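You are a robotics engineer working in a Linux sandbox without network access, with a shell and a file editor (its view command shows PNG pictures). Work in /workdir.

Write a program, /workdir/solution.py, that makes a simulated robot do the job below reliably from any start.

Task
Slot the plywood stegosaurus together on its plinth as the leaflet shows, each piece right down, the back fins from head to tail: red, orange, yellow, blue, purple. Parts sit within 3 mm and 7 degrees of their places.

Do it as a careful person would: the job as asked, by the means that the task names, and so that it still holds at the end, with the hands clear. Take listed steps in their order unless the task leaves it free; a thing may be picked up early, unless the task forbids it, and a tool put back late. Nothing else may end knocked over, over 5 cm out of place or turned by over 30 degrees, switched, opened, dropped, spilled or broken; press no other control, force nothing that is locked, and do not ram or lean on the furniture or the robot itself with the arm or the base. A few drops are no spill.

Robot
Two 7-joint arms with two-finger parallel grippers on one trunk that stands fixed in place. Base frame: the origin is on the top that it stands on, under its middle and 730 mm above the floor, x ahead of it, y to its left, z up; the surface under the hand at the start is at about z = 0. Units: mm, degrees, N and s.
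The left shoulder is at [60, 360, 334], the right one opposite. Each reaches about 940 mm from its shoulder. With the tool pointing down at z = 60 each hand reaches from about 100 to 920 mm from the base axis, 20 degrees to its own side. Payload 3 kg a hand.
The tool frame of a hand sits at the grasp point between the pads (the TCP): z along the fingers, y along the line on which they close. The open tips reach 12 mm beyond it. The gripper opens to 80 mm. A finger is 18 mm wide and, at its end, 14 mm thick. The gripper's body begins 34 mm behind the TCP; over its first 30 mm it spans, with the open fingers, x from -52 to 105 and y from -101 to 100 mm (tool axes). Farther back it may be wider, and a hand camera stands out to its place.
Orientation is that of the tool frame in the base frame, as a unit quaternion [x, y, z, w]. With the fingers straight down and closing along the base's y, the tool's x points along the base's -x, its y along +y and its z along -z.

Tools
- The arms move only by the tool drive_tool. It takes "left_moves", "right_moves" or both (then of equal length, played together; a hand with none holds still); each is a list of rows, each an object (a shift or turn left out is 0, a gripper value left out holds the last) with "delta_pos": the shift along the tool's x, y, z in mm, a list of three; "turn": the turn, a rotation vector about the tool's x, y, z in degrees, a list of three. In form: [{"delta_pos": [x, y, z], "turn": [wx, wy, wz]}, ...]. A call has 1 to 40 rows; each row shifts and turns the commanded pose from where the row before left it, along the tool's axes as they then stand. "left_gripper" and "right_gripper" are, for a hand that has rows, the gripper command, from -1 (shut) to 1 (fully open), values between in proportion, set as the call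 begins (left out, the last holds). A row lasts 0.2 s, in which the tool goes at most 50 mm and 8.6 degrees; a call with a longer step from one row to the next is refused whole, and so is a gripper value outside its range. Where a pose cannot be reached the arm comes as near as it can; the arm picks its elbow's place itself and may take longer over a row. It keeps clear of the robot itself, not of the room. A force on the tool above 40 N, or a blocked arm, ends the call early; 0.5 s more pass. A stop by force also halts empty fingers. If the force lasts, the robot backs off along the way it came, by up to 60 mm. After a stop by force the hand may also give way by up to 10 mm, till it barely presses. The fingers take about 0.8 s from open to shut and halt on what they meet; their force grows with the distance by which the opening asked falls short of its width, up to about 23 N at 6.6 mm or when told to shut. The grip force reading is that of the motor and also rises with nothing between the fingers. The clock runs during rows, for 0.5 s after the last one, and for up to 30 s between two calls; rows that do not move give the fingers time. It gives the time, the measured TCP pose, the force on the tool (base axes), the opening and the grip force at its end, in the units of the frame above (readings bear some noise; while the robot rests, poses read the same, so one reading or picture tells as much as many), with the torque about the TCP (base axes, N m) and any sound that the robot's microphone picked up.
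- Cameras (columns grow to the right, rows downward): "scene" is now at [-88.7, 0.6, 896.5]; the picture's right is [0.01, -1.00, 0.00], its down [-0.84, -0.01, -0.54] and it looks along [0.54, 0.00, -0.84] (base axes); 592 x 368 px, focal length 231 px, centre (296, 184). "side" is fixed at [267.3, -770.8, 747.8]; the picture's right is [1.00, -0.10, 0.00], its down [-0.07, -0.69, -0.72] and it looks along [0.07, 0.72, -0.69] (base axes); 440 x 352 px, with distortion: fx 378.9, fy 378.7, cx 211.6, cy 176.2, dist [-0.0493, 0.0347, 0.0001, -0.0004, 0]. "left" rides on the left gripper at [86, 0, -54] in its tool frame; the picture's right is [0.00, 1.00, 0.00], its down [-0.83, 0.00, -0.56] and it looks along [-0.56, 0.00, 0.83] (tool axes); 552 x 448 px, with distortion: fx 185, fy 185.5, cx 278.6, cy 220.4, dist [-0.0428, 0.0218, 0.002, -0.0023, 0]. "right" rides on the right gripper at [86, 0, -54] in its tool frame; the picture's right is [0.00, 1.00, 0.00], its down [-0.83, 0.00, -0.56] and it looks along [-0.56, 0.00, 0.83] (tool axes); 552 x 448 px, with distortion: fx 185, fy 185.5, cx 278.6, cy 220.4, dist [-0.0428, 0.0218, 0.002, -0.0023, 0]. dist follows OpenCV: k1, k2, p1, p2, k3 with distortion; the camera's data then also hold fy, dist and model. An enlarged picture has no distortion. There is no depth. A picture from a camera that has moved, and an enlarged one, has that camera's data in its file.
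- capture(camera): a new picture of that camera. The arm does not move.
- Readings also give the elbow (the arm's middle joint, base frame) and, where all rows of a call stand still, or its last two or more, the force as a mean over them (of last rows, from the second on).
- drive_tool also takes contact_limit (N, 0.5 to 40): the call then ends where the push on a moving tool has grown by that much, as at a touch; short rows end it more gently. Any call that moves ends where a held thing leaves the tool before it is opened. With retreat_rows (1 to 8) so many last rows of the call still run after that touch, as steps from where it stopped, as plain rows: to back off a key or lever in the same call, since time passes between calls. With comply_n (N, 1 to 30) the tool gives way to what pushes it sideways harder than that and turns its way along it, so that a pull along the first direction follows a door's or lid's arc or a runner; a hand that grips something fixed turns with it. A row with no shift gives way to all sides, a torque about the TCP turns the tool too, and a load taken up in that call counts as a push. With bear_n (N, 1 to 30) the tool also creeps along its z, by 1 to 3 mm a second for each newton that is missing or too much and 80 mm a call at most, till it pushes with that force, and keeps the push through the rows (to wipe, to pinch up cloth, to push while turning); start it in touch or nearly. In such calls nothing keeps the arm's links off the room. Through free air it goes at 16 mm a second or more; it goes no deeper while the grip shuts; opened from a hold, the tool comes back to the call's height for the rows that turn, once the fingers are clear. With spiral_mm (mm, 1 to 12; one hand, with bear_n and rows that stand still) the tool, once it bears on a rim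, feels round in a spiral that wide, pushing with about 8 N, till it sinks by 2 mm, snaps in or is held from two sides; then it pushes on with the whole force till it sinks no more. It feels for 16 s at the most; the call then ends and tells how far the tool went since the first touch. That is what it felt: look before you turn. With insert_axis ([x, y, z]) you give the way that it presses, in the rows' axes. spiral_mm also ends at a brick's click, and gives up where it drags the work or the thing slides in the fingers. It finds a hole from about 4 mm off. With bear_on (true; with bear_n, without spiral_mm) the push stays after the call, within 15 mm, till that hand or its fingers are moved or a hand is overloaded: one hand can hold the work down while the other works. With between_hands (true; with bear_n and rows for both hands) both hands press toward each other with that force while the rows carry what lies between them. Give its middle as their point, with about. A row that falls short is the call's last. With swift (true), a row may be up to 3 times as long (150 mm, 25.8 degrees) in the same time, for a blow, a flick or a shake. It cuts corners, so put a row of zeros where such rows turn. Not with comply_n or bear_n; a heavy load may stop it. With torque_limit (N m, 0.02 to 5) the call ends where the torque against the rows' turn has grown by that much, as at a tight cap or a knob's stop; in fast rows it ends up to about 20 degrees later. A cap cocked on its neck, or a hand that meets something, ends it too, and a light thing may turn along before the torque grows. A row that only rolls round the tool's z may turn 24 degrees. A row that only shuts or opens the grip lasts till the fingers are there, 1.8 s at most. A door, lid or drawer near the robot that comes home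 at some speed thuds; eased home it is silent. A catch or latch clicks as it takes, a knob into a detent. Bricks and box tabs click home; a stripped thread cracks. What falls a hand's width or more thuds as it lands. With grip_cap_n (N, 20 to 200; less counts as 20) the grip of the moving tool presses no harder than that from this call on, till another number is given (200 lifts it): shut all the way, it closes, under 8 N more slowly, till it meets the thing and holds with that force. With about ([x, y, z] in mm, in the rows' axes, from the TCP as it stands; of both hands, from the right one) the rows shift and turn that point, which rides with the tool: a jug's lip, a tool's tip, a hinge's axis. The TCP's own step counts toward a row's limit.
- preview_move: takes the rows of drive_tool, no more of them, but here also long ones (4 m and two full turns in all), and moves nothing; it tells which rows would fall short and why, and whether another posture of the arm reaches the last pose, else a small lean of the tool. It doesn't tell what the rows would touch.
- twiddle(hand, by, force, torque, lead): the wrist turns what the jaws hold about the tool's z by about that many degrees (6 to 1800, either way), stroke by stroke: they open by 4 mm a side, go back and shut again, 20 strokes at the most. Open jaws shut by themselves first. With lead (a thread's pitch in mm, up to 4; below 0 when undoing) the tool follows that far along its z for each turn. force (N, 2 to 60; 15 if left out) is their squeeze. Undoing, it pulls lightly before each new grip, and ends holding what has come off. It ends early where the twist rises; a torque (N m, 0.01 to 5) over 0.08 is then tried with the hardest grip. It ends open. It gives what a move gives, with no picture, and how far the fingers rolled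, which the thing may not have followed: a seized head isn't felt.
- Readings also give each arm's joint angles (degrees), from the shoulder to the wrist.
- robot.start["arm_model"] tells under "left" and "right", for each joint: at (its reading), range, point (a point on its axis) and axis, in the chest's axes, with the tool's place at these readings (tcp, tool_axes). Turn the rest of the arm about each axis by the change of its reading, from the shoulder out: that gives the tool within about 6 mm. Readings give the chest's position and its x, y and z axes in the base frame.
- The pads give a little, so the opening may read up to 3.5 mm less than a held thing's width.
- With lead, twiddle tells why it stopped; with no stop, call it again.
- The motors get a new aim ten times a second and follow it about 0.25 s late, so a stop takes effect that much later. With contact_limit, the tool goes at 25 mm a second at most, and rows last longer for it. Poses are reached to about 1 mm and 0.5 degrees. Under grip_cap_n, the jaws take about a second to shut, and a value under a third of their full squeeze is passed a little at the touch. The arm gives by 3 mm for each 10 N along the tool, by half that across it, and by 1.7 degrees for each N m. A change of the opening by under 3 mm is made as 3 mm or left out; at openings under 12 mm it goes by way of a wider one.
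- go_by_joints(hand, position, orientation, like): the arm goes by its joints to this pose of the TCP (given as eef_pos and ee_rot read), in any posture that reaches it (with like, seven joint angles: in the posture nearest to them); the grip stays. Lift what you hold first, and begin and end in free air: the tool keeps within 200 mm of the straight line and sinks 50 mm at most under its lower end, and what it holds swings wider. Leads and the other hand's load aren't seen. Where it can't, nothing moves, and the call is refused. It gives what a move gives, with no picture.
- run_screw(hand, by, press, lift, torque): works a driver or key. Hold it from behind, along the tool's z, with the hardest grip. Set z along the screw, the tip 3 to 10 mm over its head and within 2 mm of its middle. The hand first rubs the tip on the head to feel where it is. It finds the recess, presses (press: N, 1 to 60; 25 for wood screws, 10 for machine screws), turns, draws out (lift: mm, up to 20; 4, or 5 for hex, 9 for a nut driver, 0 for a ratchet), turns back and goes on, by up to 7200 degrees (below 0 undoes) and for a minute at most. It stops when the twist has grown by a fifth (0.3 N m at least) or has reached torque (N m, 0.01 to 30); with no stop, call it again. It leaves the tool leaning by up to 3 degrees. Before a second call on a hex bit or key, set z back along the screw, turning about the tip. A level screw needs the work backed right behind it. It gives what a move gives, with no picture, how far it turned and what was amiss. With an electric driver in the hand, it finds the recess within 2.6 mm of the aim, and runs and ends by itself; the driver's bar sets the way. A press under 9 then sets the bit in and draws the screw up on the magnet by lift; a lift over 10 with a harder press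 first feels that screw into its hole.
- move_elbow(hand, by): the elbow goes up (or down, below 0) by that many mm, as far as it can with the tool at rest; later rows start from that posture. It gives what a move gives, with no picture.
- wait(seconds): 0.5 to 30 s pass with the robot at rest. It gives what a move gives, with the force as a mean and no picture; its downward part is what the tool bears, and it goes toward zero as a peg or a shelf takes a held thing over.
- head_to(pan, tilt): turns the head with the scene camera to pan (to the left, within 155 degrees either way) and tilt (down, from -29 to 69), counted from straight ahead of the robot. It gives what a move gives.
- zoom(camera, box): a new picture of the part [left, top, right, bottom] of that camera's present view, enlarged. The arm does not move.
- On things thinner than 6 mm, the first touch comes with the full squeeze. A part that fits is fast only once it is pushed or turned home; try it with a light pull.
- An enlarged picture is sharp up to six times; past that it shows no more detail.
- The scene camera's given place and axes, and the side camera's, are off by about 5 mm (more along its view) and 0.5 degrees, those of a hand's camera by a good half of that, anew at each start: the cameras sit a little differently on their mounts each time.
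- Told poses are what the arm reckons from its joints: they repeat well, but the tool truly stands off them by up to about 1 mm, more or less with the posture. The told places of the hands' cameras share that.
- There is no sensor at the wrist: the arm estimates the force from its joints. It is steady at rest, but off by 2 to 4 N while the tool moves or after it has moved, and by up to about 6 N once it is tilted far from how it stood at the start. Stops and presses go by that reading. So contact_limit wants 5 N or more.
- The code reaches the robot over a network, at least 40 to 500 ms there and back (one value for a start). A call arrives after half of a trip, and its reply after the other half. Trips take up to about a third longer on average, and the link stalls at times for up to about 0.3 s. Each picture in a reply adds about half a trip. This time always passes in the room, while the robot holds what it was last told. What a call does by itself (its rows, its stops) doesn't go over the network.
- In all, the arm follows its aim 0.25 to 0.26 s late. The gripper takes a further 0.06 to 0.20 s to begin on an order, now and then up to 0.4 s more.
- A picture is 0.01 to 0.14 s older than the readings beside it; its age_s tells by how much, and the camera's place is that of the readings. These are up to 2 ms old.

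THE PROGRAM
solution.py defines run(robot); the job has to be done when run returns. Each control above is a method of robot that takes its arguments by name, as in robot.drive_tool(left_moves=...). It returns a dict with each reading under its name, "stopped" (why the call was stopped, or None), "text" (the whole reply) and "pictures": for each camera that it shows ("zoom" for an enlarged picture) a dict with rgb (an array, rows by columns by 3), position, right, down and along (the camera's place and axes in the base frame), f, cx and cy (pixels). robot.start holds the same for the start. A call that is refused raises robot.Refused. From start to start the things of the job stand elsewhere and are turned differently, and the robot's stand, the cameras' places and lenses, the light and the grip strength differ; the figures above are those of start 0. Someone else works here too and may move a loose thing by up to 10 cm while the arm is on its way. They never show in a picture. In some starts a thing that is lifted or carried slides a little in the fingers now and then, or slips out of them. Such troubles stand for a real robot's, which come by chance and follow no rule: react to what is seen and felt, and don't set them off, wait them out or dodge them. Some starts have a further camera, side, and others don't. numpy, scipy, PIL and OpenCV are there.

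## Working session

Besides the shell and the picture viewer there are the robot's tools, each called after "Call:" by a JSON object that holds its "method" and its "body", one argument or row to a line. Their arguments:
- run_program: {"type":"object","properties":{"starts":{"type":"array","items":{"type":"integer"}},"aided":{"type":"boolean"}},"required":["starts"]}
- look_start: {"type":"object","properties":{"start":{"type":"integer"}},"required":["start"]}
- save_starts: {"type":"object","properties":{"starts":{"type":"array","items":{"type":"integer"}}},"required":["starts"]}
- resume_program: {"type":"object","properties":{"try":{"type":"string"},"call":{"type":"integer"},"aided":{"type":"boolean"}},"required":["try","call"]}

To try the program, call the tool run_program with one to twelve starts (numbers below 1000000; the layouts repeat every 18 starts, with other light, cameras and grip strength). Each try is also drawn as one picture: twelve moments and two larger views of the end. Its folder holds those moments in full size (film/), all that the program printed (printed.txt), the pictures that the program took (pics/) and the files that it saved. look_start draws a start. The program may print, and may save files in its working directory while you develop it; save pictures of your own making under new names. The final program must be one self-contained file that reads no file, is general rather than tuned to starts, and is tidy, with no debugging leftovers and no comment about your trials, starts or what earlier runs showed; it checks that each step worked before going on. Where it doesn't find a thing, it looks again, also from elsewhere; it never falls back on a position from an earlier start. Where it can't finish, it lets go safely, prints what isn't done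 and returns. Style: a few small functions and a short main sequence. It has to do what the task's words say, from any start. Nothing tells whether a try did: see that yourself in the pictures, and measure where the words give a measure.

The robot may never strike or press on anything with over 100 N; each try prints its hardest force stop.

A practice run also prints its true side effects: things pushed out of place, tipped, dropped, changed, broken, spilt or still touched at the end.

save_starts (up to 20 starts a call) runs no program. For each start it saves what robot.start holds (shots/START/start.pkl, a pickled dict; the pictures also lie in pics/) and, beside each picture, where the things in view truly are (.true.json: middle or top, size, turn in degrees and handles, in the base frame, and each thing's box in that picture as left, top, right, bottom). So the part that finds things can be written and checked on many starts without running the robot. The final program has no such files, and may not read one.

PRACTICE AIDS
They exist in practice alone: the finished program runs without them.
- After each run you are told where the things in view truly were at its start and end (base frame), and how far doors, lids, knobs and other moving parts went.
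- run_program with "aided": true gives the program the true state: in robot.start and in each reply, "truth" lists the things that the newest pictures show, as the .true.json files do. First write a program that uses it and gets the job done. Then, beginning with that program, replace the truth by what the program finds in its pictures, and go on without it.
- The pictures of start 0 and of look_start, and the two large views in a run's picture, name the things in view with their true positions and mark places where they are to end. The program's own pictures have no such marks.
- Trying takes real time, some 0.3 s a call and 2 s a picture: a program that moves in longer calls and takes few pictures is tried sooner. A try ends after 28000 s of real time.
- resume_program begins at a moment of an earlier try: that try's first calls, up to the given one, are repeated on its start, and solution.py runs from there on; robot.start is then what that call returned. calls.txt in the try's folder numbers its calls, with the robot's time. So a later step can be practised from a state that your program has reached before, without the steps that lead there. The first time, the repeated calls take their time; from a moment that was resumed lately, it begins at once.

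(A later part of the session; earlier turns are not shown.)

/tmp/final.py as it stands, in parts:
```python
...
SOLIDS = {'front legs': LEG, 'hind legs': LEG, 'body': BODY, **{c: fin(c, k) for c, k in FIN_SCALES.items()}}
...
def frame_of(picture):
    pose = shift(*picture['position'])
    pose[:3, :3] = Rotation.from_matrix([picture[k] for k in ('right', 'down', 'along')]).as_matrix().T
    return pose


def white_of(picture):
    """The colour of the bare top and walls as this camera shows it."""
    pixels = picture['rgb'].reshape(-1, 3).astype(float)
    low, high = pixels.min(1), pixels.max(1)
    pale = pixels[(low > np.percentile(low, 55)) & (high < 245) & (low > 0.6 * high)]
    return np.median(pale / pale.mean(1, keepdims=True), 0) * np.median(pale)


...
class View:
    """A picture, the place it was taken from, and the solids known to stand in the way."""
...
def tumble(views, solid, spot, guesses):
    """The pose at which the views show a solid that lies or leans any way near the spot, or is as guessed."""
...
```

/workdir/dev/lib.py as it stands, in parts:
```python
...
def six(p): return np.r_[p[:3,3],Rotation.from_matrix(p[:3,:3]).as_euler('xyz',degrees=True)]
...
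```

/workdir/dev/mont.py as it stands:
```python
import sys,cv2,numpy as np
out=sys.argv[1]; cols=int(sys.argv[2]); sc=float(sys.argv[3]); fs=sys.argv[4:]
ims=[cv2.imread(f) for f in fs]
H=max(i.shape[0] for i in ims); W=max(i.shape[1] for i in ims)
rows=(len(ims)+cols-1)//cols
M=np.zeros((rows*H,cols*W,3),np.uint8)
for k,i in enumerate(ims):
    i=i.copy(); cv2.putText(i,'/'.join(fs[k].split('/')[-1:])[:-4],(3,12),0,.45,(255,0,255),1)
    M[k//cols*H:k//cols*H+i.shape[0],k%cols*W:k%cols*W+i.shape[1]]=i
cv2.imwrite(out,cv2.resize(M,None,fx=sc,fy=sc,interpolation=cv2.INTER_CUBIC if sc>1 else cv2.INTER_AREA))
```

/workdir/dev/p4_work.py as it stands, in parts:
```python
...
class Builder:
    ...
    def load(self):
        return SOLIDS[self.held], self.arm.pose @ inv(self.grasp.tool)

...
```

Call:
{"method": "resume_program", "body": {
  "try": "042_start67",
  "call": 581
}}

```text
start 67: the program ran to its end; ended at 1218 s after 257 calls; force stops 0; side effects: none; picture: runs/045_start67/film.png
truly, at the start (base frame, mm): leg piece middle [364.0, 347.0, 62.0], turned 6.0 degrees; leg piece middle [370.0, 291.0, 62.0], turned 6.0 degrees; stegosaurus body middle [472.0, 4.0, 57.0], turned -102.0 degrees; red back fin middle [318.0, -193.0, 38.0], turned 0.0 degrees; orange back fin middle [319.0, -325.0, 42.0], turned 0.0 degrees; yellow back fin middle [319.0, -237.0, 46.0], turned 0.0 degrees; blue back fin middle [318.0, -149.0, 44.0], turned 0.0 degrees; purple back fin middle [319.0, -281.0, 40.0], turned 0.0 degrees; stegosaurus leaflet middle [594.0, 416.0, 133.0], turned -91.0 degrees; leg rack middle [367.0, 319.0, 12.0], turned -84.0 degrees; body rack middle [473.0, 6.0, 12.0], turned -12.0 degrees; fin rack middle [319.0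, -237.0, 12.0], turned -90.0 degrees; slate plinth middle [290.0, 50.0, 15.0], turned -90.0 degrees
truly, at the end (base frame, mm): leg piece middle [290.0, 100.0, 66.0], turned 180.0 degrees; leg piece middle [290.0, 0.0, 66.0], turned 180.0 degrees; stegosaurus body middle [290.0, 48.0, 120.0], turned -90.0 degrees; red back fin middle [290.0, 134.0, 136.0], turned 0.0 degrees; orange back fin middle [290.0, 92.0, 159.0], turned -180.0 degrees; yellow back fin middle [319.0, -237.0, 46.0], turned 0.0 degrees; blue back fin middle [318.0, -149.0, 44.0], turned 0.0 degrees; purple back fin middle [319.0, -281.0, 40.0], turned 0.0 degrees; letter p type block middle [340.0, -730.0, 12.0], turned -90.0 degrees; letter o type block middle [240.0, -730.0, 12.0], turned -90.0 degrees; letter d type block middle [340.0, -805.0, 12.0], turned -90.0 degrees; star type block middle [240.0, -805.0, 12.0], turned -90.0 degrees; star type block middle [140.0, -730.0, 12.0], turned -90.0 degrees; stegosaurus leaflet middle [594.0, 416.0, 133.0], turned -91.0 degrees; letter n type block middle [340.0, -880.0, 12.0], turned -90.0 degrees; letter t type block middle [140.0, -805.0, 12.0], turned -90.0 degrees
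['yellow', 'blue', 'purple']
measure orange [ 231.4 -326.3   59.1] -1.0 refined
measure orange [ 231.4 -326.3   59.1] -1.0 kept
Setback orange - it slipped out of the fingers
measure orange [ 295.9 -324.9   31.9] 0.04 refined
measure orange [ 296.2 -325.7   32.2] 0.04 refined
['front legs', 'hind legs', 'body', 'red', 'orange']
```

```bash
cd /workdir && cp dev/final_v2.py solution.py && wc -l solution.py && tail -5 solution.py
```

```text
1640 solution.py
        print('Giving up:', trouble)
    with suppress(Lost):
        builder.persist(builder.finish)
    left = [name for name in SOLIDS if name not in builder.seated]
    print('Not seated: ' + ', '.join(left) if left else 'The stegosaurus is built.')
```

Call:
{"method": "run_program", "body": {
  "starts": [84,85,86,87,88,89,90,91,92,93,94,95]
}}

```text
start 84: the program ran to its end; ended at 792 s after 551 calls; force stops 0; side effects: none; picture: runs/046_start84/film.png
truly, at the start (base frame, mm): leg piece middle [211.0, 261.0, 62.0], turned -33.0 degrees; leg piece middle [181.0, 214.0, 62.0], turned -33.0 degrees; stegosaurus body middle [432.0, -30.0, 57.0], turned -99.0 degrees; red back fin middle [233.0, -292.0, 38.0], turned -8.0 degrees; orange back fin middle [214.0, -422.0, 42.0], turned -8.0 degrees; yellow back fin middle [226.0, -335.0, 46.0], turned -8.0 degrees; blue back fin middle [239.0, -248.0, 44.0], turned -8.0 degrees; purple back fin middle [220.0, -379.0, 40.0], turned -8.0 degrees; stegosaurus leaflet middle [595.0, 187.0, 133.0], turned -90.0 degrees; body rack middle [433.0, -27.0, 12.0], turned -9.0 degrees; fin rack middle [226.0, -335.0, 12.0], turned -98.0 degrees; slate plinth middle [290.0, -50.0, 15.0], turned -90.0 degrees
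truly, at the end (base frame, mm): leg piece middle [290.0, -100.0, 66.0], turned 0.0 degrees; leg piece middle [290.0, 0.0, 66.0], turned 0.0 degrees; stegosaurus body middle [290.0, -53.0, 120.0], turned -90.0 degrees; red back fin middle [289.0, 33.0, 136.0], turned -180.0 degrees; orange back fin middle [290.0, -8.0, 159.0], turned 0.0 degrees; yellow back fin middle [290.0, -50.0, 169.0], turned 0.0 degrees; blue back fin middle [290.0, -92.0, 161.0], turned -180.0 degrees; purple back fin middle [290.0, -134.0, 138.0], turned 0.0 degrees; letter p type block middle [340.0, -830.0, 12.0], turned -90.0 degrees; letter o type block middle [240.0, -830.0, 12.0], turned -90.0 degrees; star type block middle [140.0, -830.0, 12.0], turned -90.0 degrees; letter d type block middle [340.0, -905.0, 12.0], turned -90.0 degrees; star type block middle [240.0, -905.0, 12.0], turned -90.0 degrees; fin rack middle [226.0, -335.0, 12.0], turned -98.0 degrees
The stegosaurus is built.

start 85: the program ran to its end; ended at 923 s after 570 calls; force stops 0; side effects: none; picture: runs/046_start85/film.png
truly, at the start (base frame, mm): leg piece middle [364.0, 347.0, 62.0], turned 6.0 degrees; leg piece middle [370.0, 291.0, 62.0], turned 6.0 degrees; stegosaurus body middle [472.0, 4.0, 57.0], turned -102.0 degrees; red back fin middle [318.0, -193.0, 38.0], turned 0.0 degrees; orange back fin middle [319.0, -325.0, 42.0], turned 0.0 degrees; yellow back fin middle [319.0, -237.0, 46.0], turned 0.0 degrees; blue back fin middle [318.0, -149.0, 44.0], turned 0.0 degrees; purple back fin middle [319.0, -281.0, 40.0], turned 0.0 degrees; stegosaurus leaflet middle [594.0, 416.0, 133.0], turned -91.0 degrees; body rack middle [473.0, 6.0, 12.0], turned -12.0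 degrees; leg rack middle [367.0, 319.0, 12.0], turned -84.0 degrees; fin rack middle [319.0, -237.0, 12.0], turned -90.0 degrees; slate plinth middle [290.0, 50.0, 15.0], turned -90.0 degrees
truly, at the end (base frame, mm): leg piece middle [290.0, 0.0, 66.0], turned 0.0 degrees; leg piece middle [290.0, 100.0, 66.0], turned 0.0 degrees; stegosaurus body middle [290.0, 48.0, 120.0], turned -90.0 degrees; red back fin middle [291.0, 134.0, 136.0], turned 0.0 degrees; orange back fin middle [290.0, 92.0, 159.0], turned 0.0 degrees; yellow back fin middle [290.0, 50.0, 169.0], turned 0.0 degrees; blue back fin middle [290.0, 8.0, 161.0], turned 0.0 degrees; purple back fin middle [289.0, -34.0, 138.0], turned 0.0 degrees; letter p type block middle [340.0, -730.0, 12.0], turned -90.0 degrees; letter o type block middle [240.0, -730.0, 12.0], turned -90.0 degrees; letter d type block middle [340.0, -805.0, 12.0], turned -90.0 degrees; star type block middle [240.0, -805.0, 12.0], turned -90.0 degrees; star type block middle [140.0, -730.0, 12.0], turned -90.0 degrees; stegosaurus leaflet middle [594.0, 416.0, 133.0], turned -91.0 degrees; letter n type block middle [340.0, -880.0, 12.0], turned -90.0 degrees; letter t type block middle [140.0, -805.0, 12.0], turned -90.0 degrees
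The stegosaurus is built.

start 86: the program ran to its end; ended at 773 s after 552 calls; force stops 0; side effects: none; picture: runs/046_start86/film.png
truly, at the start (base frame, mm): leg piece middle [213.0, 215.0, 62.0], turned 23.0 degrees; leg piece middle [235.0, 163.0, 62.0], turned 23.0 degrees; stegosaurus body middle [402.0, -75.0, 57.0], turned -91.0 degrees; red back fin middle [278.0, -332.0, 38.0], turned 6.0 degrees; orange back fin middle [292.0, -464.0, 42.0], turned 6.0 degrees; yellow back fin middle [283.0, -376.0, 46.0], turned 6.0 degrees; blue back fin middle [273.0, -289.0, 44.0], turned 6.0 degrees; purple back fin middle [287.0, -420.0, 40.0], turned 6.0 degrees; stegosaurus leaflet middle [572.0, 282.0, 133.0], turned -92.0 degrees; fin rack middle [283.0, -376.0, 12.0], turned -84.0 degrees; body rack middle [402.0, -73.0, 12.0], turned -1.0 degrees; slate plinth middle [290.0, -50.0, 15.0], turned -90.0 degrees
truly, at the end (base frame, mm): leg piece middle [290.0, -100.0, 66.0], turned 0.0 degrees; leg piece middle [290.0, 0.0, 66.0], turned 0.0 degrees; stegosaurus body middle [290.0, -53.0, 120.0], turned -90.0 degrees; red back fin middle [290.0, 34.0, 136.0], turned 0.0 degrees; orange back fin middle [290.0, -8.0, 159.0], turned 0.0 degrees; yellow back fin middle [290.0, -50.0, 169.0], turned 0.0 degrees; blue back fin middle [290.0, -92.0, 161.0], turned 0.0 degrees; purple back fin middle [290.0, -134.0, 138.0], turned 1.0 degrees; letter p type block middle [340.0, -830.0, 12.0], turned -90.0 degrees; letter o type block middle [240.0, -830.0, 12.0], turned -90.0 degrees; fin rack middle [283.0, -377.0, 12.0], turned -84.0 degrees; star type block middle [140.0, -830.0, 12.0], turned -90.0 degrees; letter d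 type block middle [340.0, -905.0, 12.0], turned -90.0 degrees; star type block middle [240.0, -905.0, 12.0], turned -90.0 degrees
The stegosaurus is built.

start 87: the program ran to its end; ended at 764 s after 615 calls; force stops 0; side effects: none; picture: runs/046_start87/film.png
truly, at the start (base frame, mm): leg piece middle [286.0, 377.0, 62.0], turned 38.0 degrees; leg piece middle [321.0, 333.0, 62.0], turned 38.0 degrees; stegosaurus body middle [435.0, 14.0, 57.0], turned -81.0 degrees; red back fin middle [257.0, -180.0, 38.0], turned -19.0 degrees; orange back fin middle [214.0, -304.0, 42.0], turned -19.0 degrees; yellow back fin middle [243.0, -221.0, 46.0], turned -19.0 degrees; blue back fin middle [271.0, -138.0, 44.0], turned -19.0 degrees; purple back fin middle [228.0, -263.0, 40.0], turned -19.0 degrees; stegosaurus leaflet middle [584.0, 337.0, 133.0], turned -92.0 degrees; body rack middle [435.0, 16.0, 12.0], turned 9.0 degrees; leg rack middle [304.0, 355.0, 12.0], turned -52.0 degrees; fin rack middle [243.0, -221.0, 12.0], turned -109.0 degrees; slate plinth middle [290.0, 50.0, 15.0], turned -90.0 degrees
truly, at the end (base frame, mm): leg piece middle [290.0, 0.0, 66.0], turned 0.0 degrees; leg piece middle [291.0, 100.0, 66.0], turned 180.0 degrees; stegosaurus body middle [290.0, 48.0, 120.0], turned -90.0 degrees; red back fin middle [290.0, 134.0, 136.0], turned 0.0 degrees; orange back fin middle [290.0, 92.0, 159.0], turned 0.0 degrees; yellow back fin middle [290.0, 50.0, 169.0], turned 0.0 degrees; blue back fin middle [291.0, 8.0, 161.0], turned 0.0 degrees; purple back fin middle [291.0, -34.0, 138.0], turned -1.0 degrees; letter p type block middle [340.0, -730.0, 12.0], turned -90.0 degrees; letter o type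 block middle [240.0, -730.0, 12.0], turned -90.0 degrees; letter d type block middle [340.0, -805.0, 12.0], turned -90.0 degrees; star type block middle [240.0, -805.0, 12.0], turned -90.0 degrees; star type block middle [140.0, -730.0, 12.0], turned -90.0 degrees; letter n type block middle [340.0, -880.0, 12.0], turned -90.0 degrees; letter t type block middle [140.0, -805.0, 12.0], turned -90.0 degrees; leg rack middle [304.0, 355.0, 12.0], turned -52.0 degrees
Setback hind legs - it is not where it was seen
The stegosaurus is built.

start 88: the program ran to its end; ended at 719 s after 553 calls; force stops 0; side effects: none; picture: runs/046_start88/film.png
truly, at the start (base frame, mm): leg piece middle [307.0, 352.0, 62.0], turned -10.0 degrees; leg piece middle [297.0, 296.0, 62.0], turned -10.0 degrees; stegosaurus body middle [429.0, 39.0, 57.0], turned -94.0 degrees; red back fin middle [278.0, -126.0, 38.0], turned -10.0 degrees; orange back fin middle [255.0, -256.0, 42.0], turned -10.0 degrees; yellow back fin middle [271.0, -169.0, 46.0], turned -10.0 degrees; blue back fin middle [286.0, -83.0, 44.0], turned -10.0 degrees; purple back fin middle [263.0, -213.0, 40.0], turned -10.0 degrees; stegosaurus leaflet middle [575.0, 352.0, 133.0], turned -89.0 degrees; fin rack middle [271.0, -169.0, 12.0], turned -100.0 degrees; body rack middle [429.0, 42.0, 12.0], turned -4.0 degrees; leg rack middle [302.0, 324.0, 12.0], turned -100.0 degrees
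truly, at the end (base frame, mm): leg piece middle [290.0, 150.0, 66.0], turned 0.0 degrees; leg piece middle [290.0, 50.0, 66.0], turned 180.0 degrees; stegosaurus body middle [289.0, 97.0, 120.0], turned -90.0 degrees; red back fin middle [290.0, 184.0, 136.0], turned 0.0 degrees; orange back fin middle [290.0, 142.0, 159.0], turned 0.0 degrees; yellow back fin middle [289.0, 100.0, 169.0], turned 0.0 degrees; blue back fin middle [289.0, 58.0, 161.0], turned 0.0 degrees; purple back fin middle [289.0, 16.0, 138.0], turned 0.0 degrees; letter p type block middle [340.0, -680.0, 12.0], turned -90.0 degrees; letter o type block middle [240.0, -680.0, 12.0], turned -90.0 degrees; letter d type block middle [340.0, -755.0, 12.0], turned -90.0 degrees; star type block middle [240.0, -755.0, 12.0], turned -90.0 degrees; star type block middle [140.0, -680.0, 12.0], turned -90.0 degrees; letter n type block middle [340.0, -830.0, 12.0], turned -90.0 degrees; letter u type block middle [240.0, -830.0, 12.0], turned -90.0 degrees; letter t type block middle [140.0, -755.0, 12.0], turned -90.0 degrees
The stegosaurus is built.

start 89: the program ran to its end; ended at 864 s after 546 calls; force stops 0; side effects: none; picture: runs/046_start89/film.png
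truly, at the start (base frame, mm): leg piece middle [203.0, 256.0, 62.0], turned 24.0 degrees; leg piece middle [226.0, 205.0, 62.0], turned 24.0 degrees; stegosaurus body middle [379.0, 28.0, 57.0], turned -87.0 degrees; red back fin middle [303.0, -223.0, 38.0], turned -7.0 degrees; orange back fin middle [286.0, -354.0, 42.0], turned -7.0 degrees; yellow back fin middle [297.0, -266.0, 46.0], turned -7.0 degrees; blue back fin middle [308.0, -179.0, 44.0], turned -7.0 degrees; purple back fin middle [292.0, -310.0, 40.0], turned -7.0 degrees; stegosaurus leaflet middle [543.0, 217.0, 133.0], turned -86.0 degrees; body rack middle [379.0, 30.0, 12.0], turned 3.0 degrees; fin rack middle [297.0, -266.0, 12.0], turned -97.0 degrees
truly, at the end (base frame, mm): leg piece middle [240.0, 50.0, 66.0], turned 0.0 degrees; leg piece middle [240.0, -50.0, 66.0], turned 0.0 degrees; stegosaurus body middle [241.0, -2.0, 120.0], turned -90.0 degrees; red back fin middle [241.0, 84.0, 136.0], turned 0.0 degrees; orange back fin middle [241.0, 42.0, 159.0], turned 0.0 degrees; yellow back fin middle [241.0, 0.0, 169.0], turned 0.0 degrees; blue back fin middle [241.0, -42.0, 161.0], turned 0.0 degrees; purple back fin middle [240.0, -84.0, 138.0], turned 0.0 degrees; letter p type block middle [290.0, -780.0, 12.0], turned -90.0 degrees; letter o type block middle [190.0, -780.0, 12.0], turned -90.0 degrees; letter d type block middle [290.0, -855.0, 12.0], turned -90.0 degrees; star type block middle [190.0, -855.0, 12.0], turned -90.0 degrees; star type block middle [90.0, -780.0, 12.0], turned -90.0 degrees
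The stegosaurus is built.

start 90: the program ran to its end; ended at 1573 s after 1289 calls; force stops 1, the hardest at 46 N; side effects: none; picture: runs/046_start90/film.png
truly, at the start (base frame, mm): leg piece middle [231.0, 245.0, 62.0], turned 16.0 degrees; leg piece middle [246.0, 191.0, 62.0], turned 16.0 degrees; stegosaurus body middle [426.0, 13.0, 57.0], turned -83.0 degrees; red back fin middle [321.0, -295.0, 38.0], turned 17.0 degrees; orange back fin middle [359.0, -421.0, 42.0], turned 17.0 degrees; yellow back fin middle [333.0, -337.0, 46.0], turned 17.0 degrees; blue back fin middle [308.0, -253.0, 44.0], turned 17.0 degrees; purple back fin middle [346.0, -379.0, 40.0], turned 17.0 degrees; stegosaurus leaflet middle [597.0, 265.0, 133.0], turned -94.0 degrees; fin rack middle [333.0, -337.0, 12.0], turned -73.0 degrees; body rack middle [426.0, 16.0, 12.0], turned 7.0 degrees
truly, at the end (base frame, mm): leg piece middle [290.0, 0.0, 66.0], turned 0.0 degrees; leg piece middle [290.0, -100.0, 66.0], turned 0.0 degrees; stegosaurus body middle [290.0, -52.0, 120.0], turned -90.0 degrees; red back fin middle [145.0, 435.0, 5.0], turned -164.0 degrees; orange back fin middle [290.0, -8.0, 159.0], turned 0.0 degrees; yellow back fin middle [290.0, -50.0, 169.0], turned 0.0 degrees; blue back fin middle [290.0, -92.0, 161.0], turned 0.0 degrees; purple back fin middle [290.0, -133.0, 138.0], turned 0.0 degrees; letter p type block middle [340.0, -830.0, 12.0], turned -90.0 degrees; letter o type block middle [240.0, -830.0, 12.0], turned -90.0 degrees; star type block middle [140.0, -830.0, 12.0], turned -90.0 degrees; fin rack middle [333.0, -336.0, 12.0], turned -73.0 degrees; letter d type block middle [340.0, -905.0, 12.0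], turned -90.0 degrees; star type block middle [240.0, -905.0, 12.0], turned -90.0 degrees
Setback red - it slipped out of the fingers
Setback red - the fingers missed it
Setback red - the fingers missed it
Setback red - it is not where it was seen
Setback red - it slipped out of the fingers
The red fin has to wait: it is nowhere to be seen
Setback yellow - it is not where it was seen
The red fin has to wait: no hand gets at it
The red fin has to wait: no hand gets at it
Not seated: red

start 91: the program ran to its end; ended at 3146 s after 2365 calls; force stops 0; side effects: stego legs0 on the floor; picture: runs/046_start91/film.png
truly, at the start (base frame, mm): leg piece middle [209.0, 182.0, 62.0], turned 16.0 degrees; leg piece middle [224.0, 128.0, 62.0], turned 16.0 degrees; stegosaurus body middle [436.0, -38.0, 57.0], turned -87.0 degrees; red back fin middle [347.0, -336.0, 38.0], turned -26.0 degrees; orange back fin middle [288.0, -455.0, 42.0], turned -26.0 degrees; yellow back fin middle [327.0, -376.0, 46.0], turned -26.0 degrees; blue back fin middle [366.0, -297.0, 44.0], turned -26.0 degrees; purple back fin middle [308.0, -415.0, 40.0], turned -26.0 degrees; stegosaurus leaflet middle [607.0, 206.0, 133.0], turned -90.0 degrees; body rack middle [436.0, -35.0, 12.0], turned 3.0 degrees; fin rack middle [327.0, -376.0, 12.0], turned -116.0 degrees; slate plinth middle [290.0, -50.0, 15.0], turned -90.0 degrees; leg rack middle [216.0, 155.0, 12.0], turned -74.0 degrees
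truly, at the end (base frame, mm): leg piece middle [253.0, 1975.0, -680.0], turned 87.0 degrees; leg piece middle [345.0, 164.0, 39.0], turned -180.0 degrees; stegosaurus body middle [435.0, 305.0, 18.0], turned 90.0 degrees; red back fin middle [464.0, 217.0, 25.0], turned 178.0 degrees; orange back fin middle [473.0, 260.0, 30.0], turned 180.0 degrees; yellow back fin middle [482.0, 302.0, 34.0], turned -180.0 degrees; blue back fin middle [474.0, 344.0, 32.0], turned -180.0 degrees; purple back fin middle [358.0, 302.0, 27.0], turned -91.0 degrees; letter p type block middle [340.0, -830.0, 12.0], turned -90.0 degrees; letter o type block middle [240.0, -830.0, 12.0], turned -90.0 degrees; fin rack middle [327.0, -376.0, 12.0], turned -117.0 degrees; star type block middle [140.0, -830.0, 12.0], turned -90.0 degrees; letter d type block middle [340.0, -905.0, 12.0], turned -90.0 degrees; star type block middle [240.0, -905.0, 12.0], turned -90.0 degrees
Setback red - it slipped out of the fingers
Setback purple - it slipped out of the fingers
Setback purple - the fingers missed it
Setback purple - the right arm was stopped on its way (stopped (right hand): the held thing left the tool; the commanded pose is now the measured one)
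Setback purple - it had to be shoved into the open
Setback purple - its seat is not where it was seen
Setback purple - its seat is not where it was seen
Setback purple - its seat is not where it was seen
Setback purple - its seat is not where it was seen
Setback purple - its seat is not where it was seen
Setback purple - its seat is not where it was seen
Setback purple - the left hand did not get there (stopped in row 36 (left hand): the force on the tool changed by as much as was asked; the commanded pose now lies on the row's line, as far along as the tool got)
Setback purple - the right hand did not get there (stopped in row 31 (right hand): the force on the tool changed by as much as was asked; the commanded pose now lies on the row's line, as far along as the tool got)
Setback purple - the right hand did not get there (stopped in row 35 (right hand): the force on the tool changed by as much as was asked; the commanded pose now lies on the row's line, as far along as the tool got)
Setback purple - the fingers missed it
The purple fin has to wait: the fingers missed it
Setback front legs - it slipped out of the fingers
Setback front legs - it is not where it was seen
Setback front legs - its seat is not where it was seen
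Setback front legs - its seat is not where it was seen
Setback front legs - its seat is not where it was seen
Setback front legs - its seat is not where it was seen
Setback front legs - its seat is not where it was seen
Setback front legs - its seat is not where it was seen
Setback front legs - its seat is not where it was seen
Setback front legs - its seat is not where it was seen
Setback front legs - its seat is not where it was seen
Setback front legs - its seat is not where it was seen
Setback front legs - its seat is not where it was seen
Setback front legs - its seat is not where it was seen
Giving up: its seat is not where it was seen
Setback - the left arm was stopped on its way (stopped (left hand): the held thing left the tool; the commanded pose is now the measured one)
Not seated: front legs, hind legs, body, red, orange, yellow, blue, purple

start 92: the program ran to its end; ended at 677 s after 547 calls; force stops 0; side effects: none; picture: runs/046_start92/film.png
truly, at the start (base frame, mm): leg piece middle [194.0, 189.0, 62.0], turned 19.0 degrees; leg piece middle [212.0, 136.0, 62.0], turned 19.0 degrees; stegosaurus body middle [411.0, 2.0, 57.0], turned -91.0 degrees; red back fin middle [274.0, -312.0, 38.0], turned -13.0 degrees; orange back fin middle [243.0, -440.0, 42.0], turned -13.0 degrees; yellow back fin middle [263.0, -354.0, 46.0], turned -13.0 degrees; blue back fin middle [284.0, -269.0, 44.0], turned -13.0 degrees; purple back fin middle [253.0, -397.0, 40.0], turned -13.0 degrees; fin rack middle [263.0, -354.0, 12.0], turned -103.0 degrees; body rack middle [411.0, 5.0, 12.0], turned -1.0 degrees; stegosaurus leaflet middle [591.0, 256.0, 133.0], turned -93.0 degrees; slate plinth middle [290.0, -50.0, 15.0],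 turned -90.0 degrees
truly, at the end (base frame, mm): leg piece middle [290.0, -100.0, 66.0], turned 0.0 degrees; leg piece middle [290.0, 0.0, 66.0], turned 0.0 degrees; stegosaurus body middle [290.0, -52.0, 120.0], turned -90.0 degrees; red back fin middle [291.0, 34.0, 136.0], turned 0.0 degrees; orange back fin middle [290.0, -8.0, 159.0], turned 0.0 degrees; yellow back fin middle [290.0, -50.0, 169.0], turned -1.0 degrees; blue back fin middle [290.0, -92.0, 161.0], turned 0.0 degrees; purple back fin middle [290.0, -134.0, 138.0], turned 0.0 degrees; letter p type block middle [340.0, -830.0, 12.0], turned -90.0 degrees; letter o type block middle [240.0, -830.0, 12.0], turned -90.0 degrees; fin rack middle [263.0, -354.0, 12.0], turned -103.0 degrees; star type block middle [140.0, -830.0, 12.0], turned -90.0 degrees; letter d type block middle [340.0, -905.0, 12.0], turned -90.0 degrees; star type block middle [240.0, -905.0, 12.0], turned -90.0 degrees
The stegosaurus is built.

start 93: the program ran to its end; ended at 788 s after 576 calls; force stops 0; side effects: none; picture: runs/046_start93/film.png
truly, at the start (base frame, mm): leg piece middle [132.0, 203.0, 62.0], turned 12.0 degrees; leg piece middle [144.0, 148.0, 62.0], turned 12.0 degrees; stegosaurus body middle [385.0, -74.0, 57.0], turned -89.0 degrees; red back fin middle [293.0, -372.0, 38.0], turned 6.0 degrees; orange back fin middle [306.0, -503.0, 42.0], turned 6.0 degrees; yellow back fin middle [297.0, -415.0, 46.0], turned 6.0 degrees; blue back fin middle [288.0, -328.0, 44.0], turned 6.0 degrees; purple back fin middle [302.0, -459.0, 40.0], turned 6.0 degrees; stegosaurus leaflet middle [552.0, 217.0, 133.0], turned -92.0 degrees; fin rack middle [297.0, -415.0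, 12.0], turned -84.0 degrees; body rack middle [385.0, -71.0, 12.0], turned 1.0 degrees; slate plinth middle [240.0, -100.0, 15.0], turned -90.0 degrees
truly, at the end (base frame, mm): leg piece middle [240.0, -150.0, 66.0], turned 0.0 degrees; leg piece middle [240.0, -50.0, 66.0], turned 0.0 degrees; stegosaurus body middle [240.0, -103.0, 120.0], turned -90.0 degrees; red back fin middle [240.0, -16.0, 136.0], turned 0.0 degrees; orange back fin middle [240.0, -58.0, 159.0], turned 0.0 degrees; yellow back fin middle [240.0, -100.0, 169.0], turned -1.0 degrees; blue back fin middle [240.0, -142.0, 161.0], turned 0.0 degrees; purple back fin middle [239.0, -184.0, 138.0], turned 0.0 degrees; fin rack middle [298.0, -416.0, 12.0], turned -84.0 degrees; letter p type block middle [290.0, -880.0, 12.0], turned -90.0 degrees; letter o type block middle [190.0, -880.0, 12.0], turned -90.0 degrees
The stegosaurus is built.

start 94: the program ran to its end; ended at 1234 s after 925 calls; force stops 0; side effects: none; picture: runs/046_start94/film.png
truly, at the start (base frame, mm): leg piece middle [248.0, 336.0, 62.0], turned 11.0 degrees; leg piece middle [259.0, 282.0, 62.0], turned 11.0 degrees; stegosaurus body middle [417.0, 173.0, 57.0], turned -84.0 degrees; red back fin middle [337.0, -166.0, 38.0], turned 13.0 degrees; orange back fin middle [367.0, -294.0, 42.0], turned 13.0 degrees; yellow back fin middle [347.0, -209.0, 46.0], turned 13.0 degrees; blue back fin middle [327.0, -123.0, 44.0], turned 13.0 degrees; purple back fin middle [357.0, -252.0, 40.0], turned 13.0 degrees; stegosaurus leaflet middle [591.0, 472.0, 133.0], turned -91.0 degrees; body rack middle [417.0, 175.0, 12.0], turned 6.0 degrees; fin rack middle [347.0, -209.0, 12.0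], turned -77.0 degrees; leg rack middle [254.0, 309.0, 12.0], turned -79.0 degrees
truly, at the end (base frame, mm): leg piece middle [290.0, 150.0, 66.0], turned 0.0 degrees; leg piece middle [290.0, 50.0, 66.0], turned 180.0 degrees; stegosaurus body middle [290.0, 98.0, 120.0], turned -91.0 degrees; red back fin middle [291.0, 185.0, 136.0], turned -1.0 degrees; orange back fin middle [291.0, 142.0, 159.0], turned -1.0 degrees; yellow back fin middle [290.0, 100.0, 169.0], turned -1.0 degrees; blue back fin middle [290.0, 58.0, 161.0], turned -1.0 degrees; purple back fin middle [289.0, 16.0, 138.0], turned -2.0 degrees; letter p type block middle [340.0, -680.0, 12.0], turned -90.0 degrees; letter o type block middle [240.0, -680.0, 12.0], turned -90.0 degrees; letter d type block middle [340.0, -755.0, 12.0], turned -90.0 degrees; star type block middle [240.0, -755.0, 12.0], turned -90.0 degrees; star type block middle [140.0, -680.0, 12.0], turned -90.0 degrees; stegosaurus leaflet middle [591.0, 472.0, 133.0], turned -91.0 degrees; letter n type block middle [340.0, -830.0, 12.0], turned -90.0 degrees; letter u type block middle [240.0, -830.0, 12.0], turned -90.0 degrees
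Setback front legs - it slipped out of the fingers
Setback red - it slipped out of the fingers
Setback red - it is not where it was seen
Setback red - it slipped out of the fingers
Setback orange - it slipped out of the fingers
Setback orange - it has swung in the fingers
Setback yellow - it is not where it was seen
Setback purple - it slipped out of the fingers
The stegosaurus is built.

start 95: the program ran to its end; ended at 1415 s after 833 calls; force stops 0; side effects: none; picture: runs/046_start95/film.png
truly, at the start (base frame, mm): leg piece middle [374.0, 354.0, 62.0], turned -13.0 degrees; leg piece middle [361.0, 300.0, 62.0], turned -13.0 degrees; stegosaurus body middle [439.0, 36.0, 57.0], turned -90.0 degrees; red back fin middle [349.0, -234.0, 38.0], turned 33.0 degrees; orange back fin middle [421.0, -345.0, 42.0], turned 33.0 degrees; yellow back fin middle [373.0, -271.0, 46.0], turned 33.0 degrees; blue back fin middle [325.0, -197.0, 44.0], turned 33.0 degrees; purple back fin middle [397.0, -308.0, 40.0], turned 33.0 degrees; stegosaurus leaflet middle [585.0, 399.0, 133.0], turned -85.0 degrees; body rack middle [439.0, 39.0, 12.0], turned 0.0 degrees; leg rack middle [368.0, 327.0, 12.0], turned -103.0 degrees; slate plinth middle [290.0, 50.0, 15.0], turned -90.0 degrees; fin rack middle [373.0, -271.0, 12.0], turned -57.0 degrees
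truly, at the end (base frame, mm): leg piece middle [290.0, 0.0, 66.0], turned 180.0 degrees; leg piece middle [290.0, 100.0, 66.0], turned 180.0 degrees; stegosaurus body middle [290.0, 47.0, 120.0], turned -91.0 degrees; red back fin middle [291.0, 134.0, 136.0], turned 0.0 degrees; orange back fin middle [291.0, 92.0, 159.0], turned -1.0 degrees; yellow back fin middle [290.0, 50.0, 169.0], turned -1.0 degrees; blue back fin middle [290.0, 8.0, 161.0], turned 0.0 degrees; purple back fin middle [289.0, -35.0, 138.0], turned 0.0 degrees; letter p type block middle [340.0, -730.0, 12.0], turned -90.0 degrees; letter o type block middle [240.0, -730.0, 12.0], turned -90.0 degrees; letter d type block middle [340.0, -805.0, 12.0], turned -90.0 degrees; star type block middle [240.0, -805.0, 12.0], turned -90.0 degrees; star type block middle [140.0, -730.0, 12.0], turned -90.0 degrees; letter n type block middle [340.0, -880.0, 12.0], turned -90.0 degrees; stegosaurus leaflet middle [585.0, 399.0, 133.0], turned -85.0 degrees; letter t type block middle [140.0, -805.0, 12.0], turned -90.0 degrees
Setback yellow - it is not where it was seen
The stegosaurus is built.
```

View /workdir/runs/046_start91/film.png

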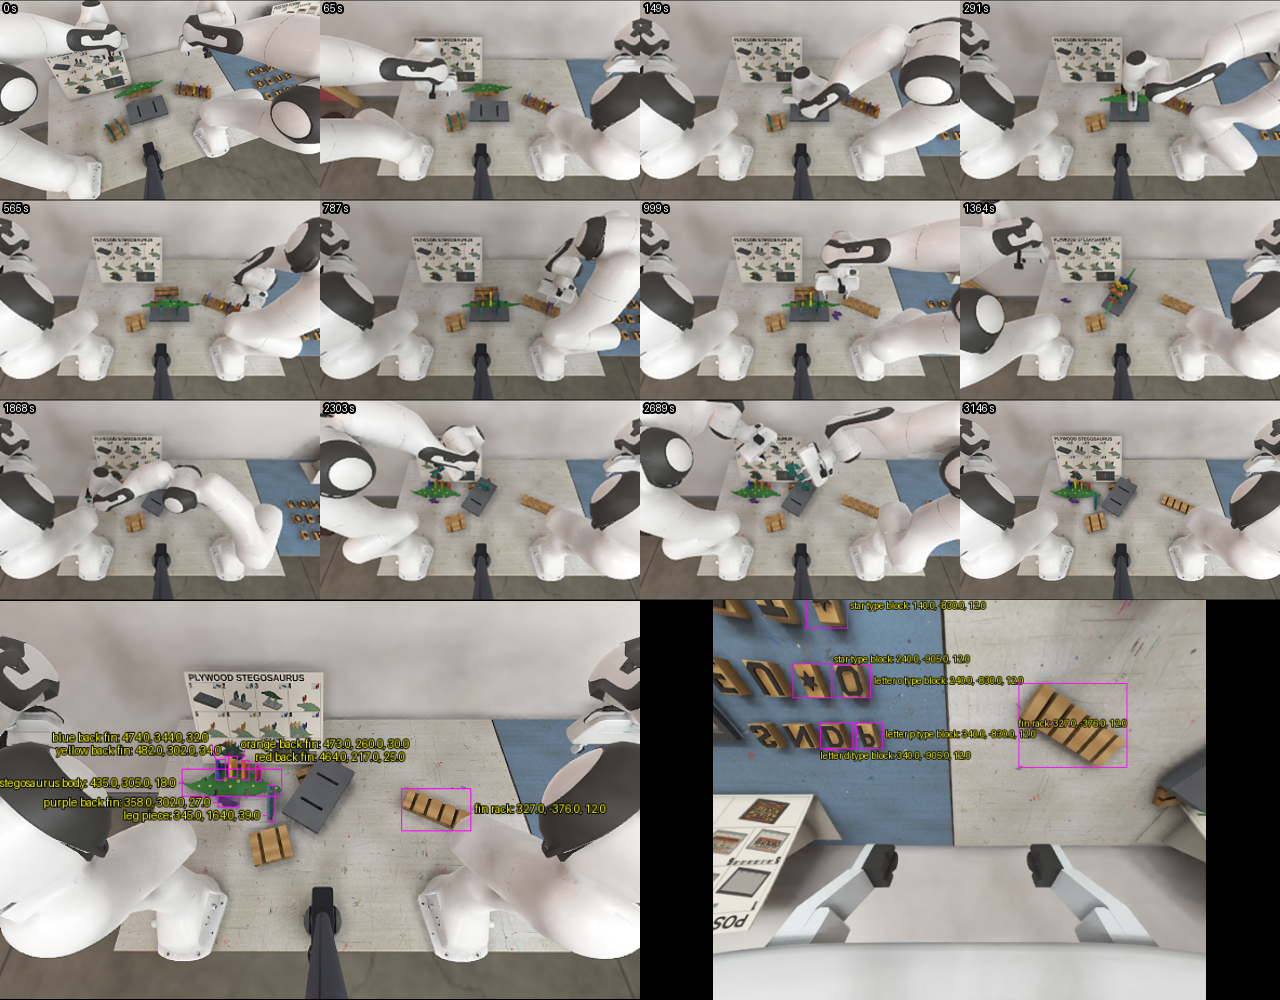

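```bash
cd /workdir; for s in 91 90; do python - $s <<'E'
import sys,glob,json,re
s=sys.argv[1]
fs=sorted(glob.glob(f'runs/046_start{s}/pics/*_zoom.json'),key=lambda f:int(f.split('/')[-1].split('_')[0]))
print(s,len(fs),' '.join(f.split('/')[-1].split('_')[0] for f in fs if 330<int(f.split('/')[-1].split('_')[0])<1150))
E
done
```

```text
91 319 332 335 344 348 351 354 362 365 378 389 399 402 421 429 431 434 437 450 453 469 472 485 494 496 499 501 515 518 526 529 542 550 552 555 557 571 574 582 585 600 607 609 612 614 628 631 639 642 667 670 678 681 684 687 697 700 726 729 741 761 764 772 775 778 781 835 838 847 850 853 856 873 876 891 906 918 921 939 950 952 960 963 987 995 998 1001 1004 1022 1025 1034 1037 1040 1043 1051 1061 1064 1067 1070 1079 1088 1091 1094 1097 1105 1108 1120 1129 1131 1139 1141
90 184 344 347 361 372 382 385 404 414 423 426 448 457 460 501 509 512 515 518 535 538 546 549 553 556 574 577 597 601 609 612 615 618 629 632 663 666 682 688 694 703 709 710 711 720 723 732 735 746 749 759 762 765 768 786 790 811 814 824 827 843 846 856 859 877 881 884 887 902 905 919 922 935 943 945 948 950 963 966 977 987 990 998 1001 1004 1007 1014 1017 1031 1040 1042 1045 1047 1060 1063 1071 1075 1088 1095 1097 1100 1102 1115 1118 1127 1130 1142 1149
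```

```bash
cd /workdir && P=runs/046_start91/pics; python dev/mont.py /tmp/m.png 5 0.5 $(for n in 681 697 700 726 729 741 761 764 772 781 835 838 847 873 876 891 906 918 921 939; do echo $P/${n}_zoom.png; done); python - <<'E'
import json,numpy as np
for n in (741,761,772,781,835,838,847,873,876,891,906,918,921,939):
    d=json.load(open(f'/workdir/runs/046_start91/pics/{n}_zoom.json')); print(n,d['position'],d['along'])
E
awk '$1>=786 && $1<=845' runs/046_start91/calls.txt | awk '{printf "%s:%s:%s ", $1,$2,substr($4,1,5)}'; ls runs/046_start91/film
```

```text
741 [415.3, -364.8, 325.5] [-0.3921, -0.4316, -0.8124]
761 [421.0, -137.1, 323.9] [0.2474, -0.0036, -0.9689]
772 [366.8, -154.6, 342.0] [-0.1003, -0.0035, -0.9949]
781 [237.4, -165.5, 341.9] [-0.1002, -0.0033, -0.9949]
835 [334.4, -182.4, 341.4] [-0.0981, -0.0007, -0.9951]
838 [205.3, -312.5, 341.5] [-0.0983, -0.0004, -0.9951]
847 [335.1, -137.1, 341.9] [-0.1041, -0.0026, -0.9946]
873 [240.4, -218.9, 344.1] [-0.0138, 0.0148, -0.9998]
876 [239.2, -218.5, 222.6] [-0.0049, -0.0024, -1.0]
891 [240.1, -217.2, 341.3] [-0.008, -0.0031, -1.0]
906 [310.3, 10.1, 361.8] [0.7131, -0.4804, -0.5105]
918 [394.1, -179.5, 453.1] [-0.1184, 0.6386, -0.7604]
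921 [410.6, -127.6, 429.8] [-0.1151, 0.6321, -0.7663]
939 [410.7, -128.7, 430.0] [-0.1146, 0.6319, -0.7666]
786:1084.0:drive 787:1085.2:wait 788:1085.3:zoom 789:1087.4:drive 790:1088.5:wait 791:1088.6:zoom 792:1090.3:drive 793:1091.4:wait 794:1091.5:zoom 795:1093.7:drive 796:1094.8:wait 797:1095.0:zoom 798:1101.2:drive 799:1101.3:previ 800:1103.0:go_by 801:1104.7:go_by 802:1104.8:previ 803:1105.6:drive 804:1105.7:previ 805:1105.8:previ 806:1108.3:go_by 807:1110.6:go_by 808:1112.3:go_by 809:1114.7:go_by 810:1114.8:previ 811:1116.3:drive 812:1117.5:wait 813:1117.6:zoom 814:1125.1:drive 815:1126.2:wait 816:1126.3:zoom 817:1127.9:drive 818:1131.0:drive 819:1131.8:drive 820:1132.6:drive 821:1133.4:drive 822:1134.2:drive 823:1135.0:drive 824:1138.2:drive 825:1140.4:drive 826:1141.9:drive 827:1143.5:drive 828:1145.3:drive 829:1147.7:drive 830:1148.8:wait 831:1149.0:zoom 832:1156.5:previ 833:1156.6:previ 834:1158.4:go_by 835:1160.2:go_by 836:1161.9:go_by 837:1163.5:go_by 838:1165.0:go_by 839:1166.5:go_by 840:1168.2:go_by 841:1169.7:go_by 842:1169.8:previ 843:1170.6:drive 844:1171.7:wait 845:1171.8:zoom 00_0s.png
01_65s.png
02_149s.png
03_291s.png
04_565s.png
05_787s.png
06_999s.png
07_1364s.png
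08_1868s.png
09_2303s.png
10_2689s.png
11_3146s.png
```

View /tmp/m.png

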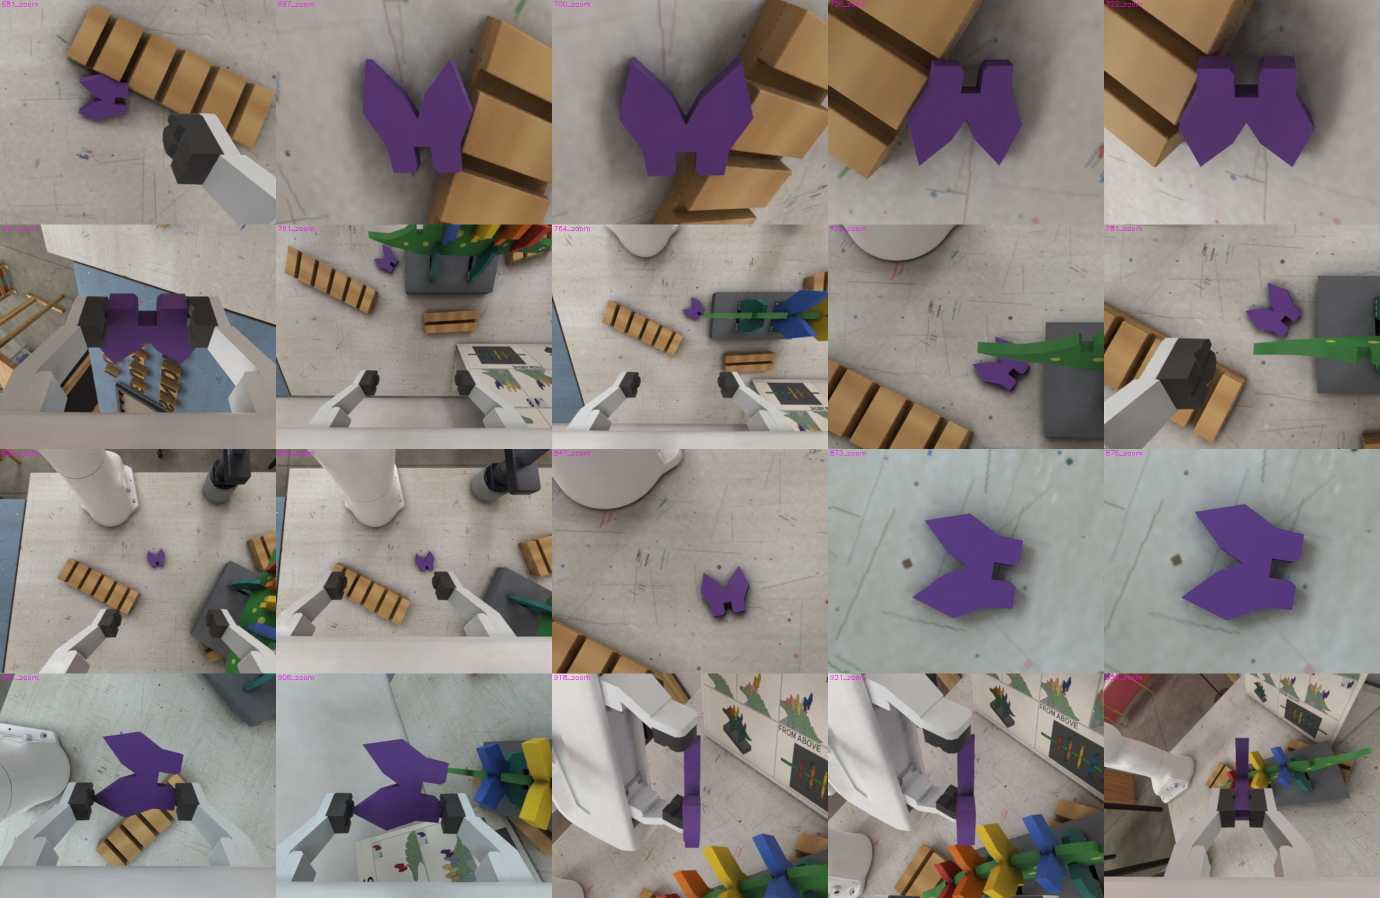

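```bash
cd /workdir && awk '$1>=722 && $1<=780' runs/046_start91/calls.txt | awk '{printf "%s:%s:%s ", $1,$2,substr($4,1,5)}'; echo; cat > solution.py <<'E'
import numpy as np
def run(robot):
    r=robot.wait(seconds=0.5)
    for k in r:
        if k.startswith(('left','right')) and any(s in k for s in ('eef','rot','joint','gap','force')): print(k,r[k])
    robot.capture(camera='scene'); robot.capture(camera='side')
E
cat > /tmp/t91.py <<'E'
exec(open('dev/lib.py').read()); exec(open('dev/p4_work.py').read())
import json
P='runs/046_start91/pics/'
def pic(n):
    d=json.load(open(P+n+'.json')); d['rgb']=cv2.imread(P+n+'.png')[...,::-1].copy(); return d
W=white_of(pic('000_right'))
vs=[View(d,W,frame_of(d)) for d in (pic(f'{n}_zoom') for n in (772,775,778,781))]
p,s=tumble(vs,SOLIDS['purple'],np.array([270,-225,20.]),[]); print(six(p),s); pickle.dump(p,open('/tmp/p91.pkl','wb'))
E
python /tmp/t91.py; cat dev/t_shove.py | head -20
```

```text
722:978.0:drive 723:979.1:wait 724:979.2:zoom 725:998.6:drive 726:998.7:previ 727:1000.4:go_by 728:1001.9:go_by 729:1003.6:go_by 730:1003.7:previ 731:1004.5:drive 732:1004.6:previ 733:1008.1:previ 734:1015.8:previ 735:1015.9:previ 736:1018.2:go_by 737:1019.6:go_by 738:1021.0:go_by 739:1023.3:go_by 740:1024.8:go_by 741:1026.3:go_by 742:1026.4:previ 743:1028.0:drive 744:1029.4:drive 745:1038.8:drive 746:1039.6:drive 747:1040.4:drive 748:1041.2:drive 749:1043.2:drive 750:1046.7:drive 751:1047.5:drive 752:1048.7:drive 753:1049.8:wait 754:1050.6:drive 755:1052.2:drive 756:1053.6:drive 757:1054.4:drive 758:1054.5:previ 759:1056.5:go_by 760:1058.2:go_by 761:1060.0:go_by 762:1061.5:go_by 763:1062.9:go_by 764:1064.4:go_by 765:1065.9:go_by 766:1066.0:previ 767:1066.8:drive 768:1066.9:previ 769:1067.0:previ 770:1069.0:go_by 771:1070.8:go_by 772:1070.9:previ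 773:1071.7:drive 774:1072.5:drive 775:1073.6:wait 776:1073.7:zoom 777:1075.8:drive 778:1076.9:wait 779:1077.0:zoom 780:1079.1:previ 
[ 281.7  -199.17    9.64   89.92    0.25  -37.85] 0.8938530814769052
exec(open('/workdir/dev/t_drop.py').read().split("if __name__=='__main__':\n    for seed")[0])
for seed in map(int,sys.argv[1:]):
    rng=np.random.default_rng(seed); s=int(rng.integers(18)); name=list(SOLIDS)[seed%8]
    b,home=stage(s,name); p,kind=sample(b,name,home,rng); b.loose[name]=p; row=f'{seed} {s} {name.split()[0]} {kind} {put(p,SOLIDS[name].middle)[:2].round()}'
    for k in range(3):
        L=[]; log=lambda *a: L.append(a); t=time.time(); d=next(b.shoves(name),None)
        if not d: row+=f' NOSHOVE({len(b.tracks(name))}) {time.time()-t:.0f}s'; break
        step=(d[1][2]-d[1][1])[:3,3]; step=step*(1-8/norm(step)); row+=f' shove {step[:2].round()} {time.time()-t:.0f}s'
        p=shift(*step)@p; low=raised(p,-put(p,SOLIDS[name].skin(5))[:,2].min()+.1)
        b.loose[name]=p=low if clearance(SOLIDS[name].skin(5),low,b.things(name),-9)>-1 else p
        o=b.options(name); row+=f' -> {L[-1][3][:1]}'
        if o: break
    print(row,flush=True)
```

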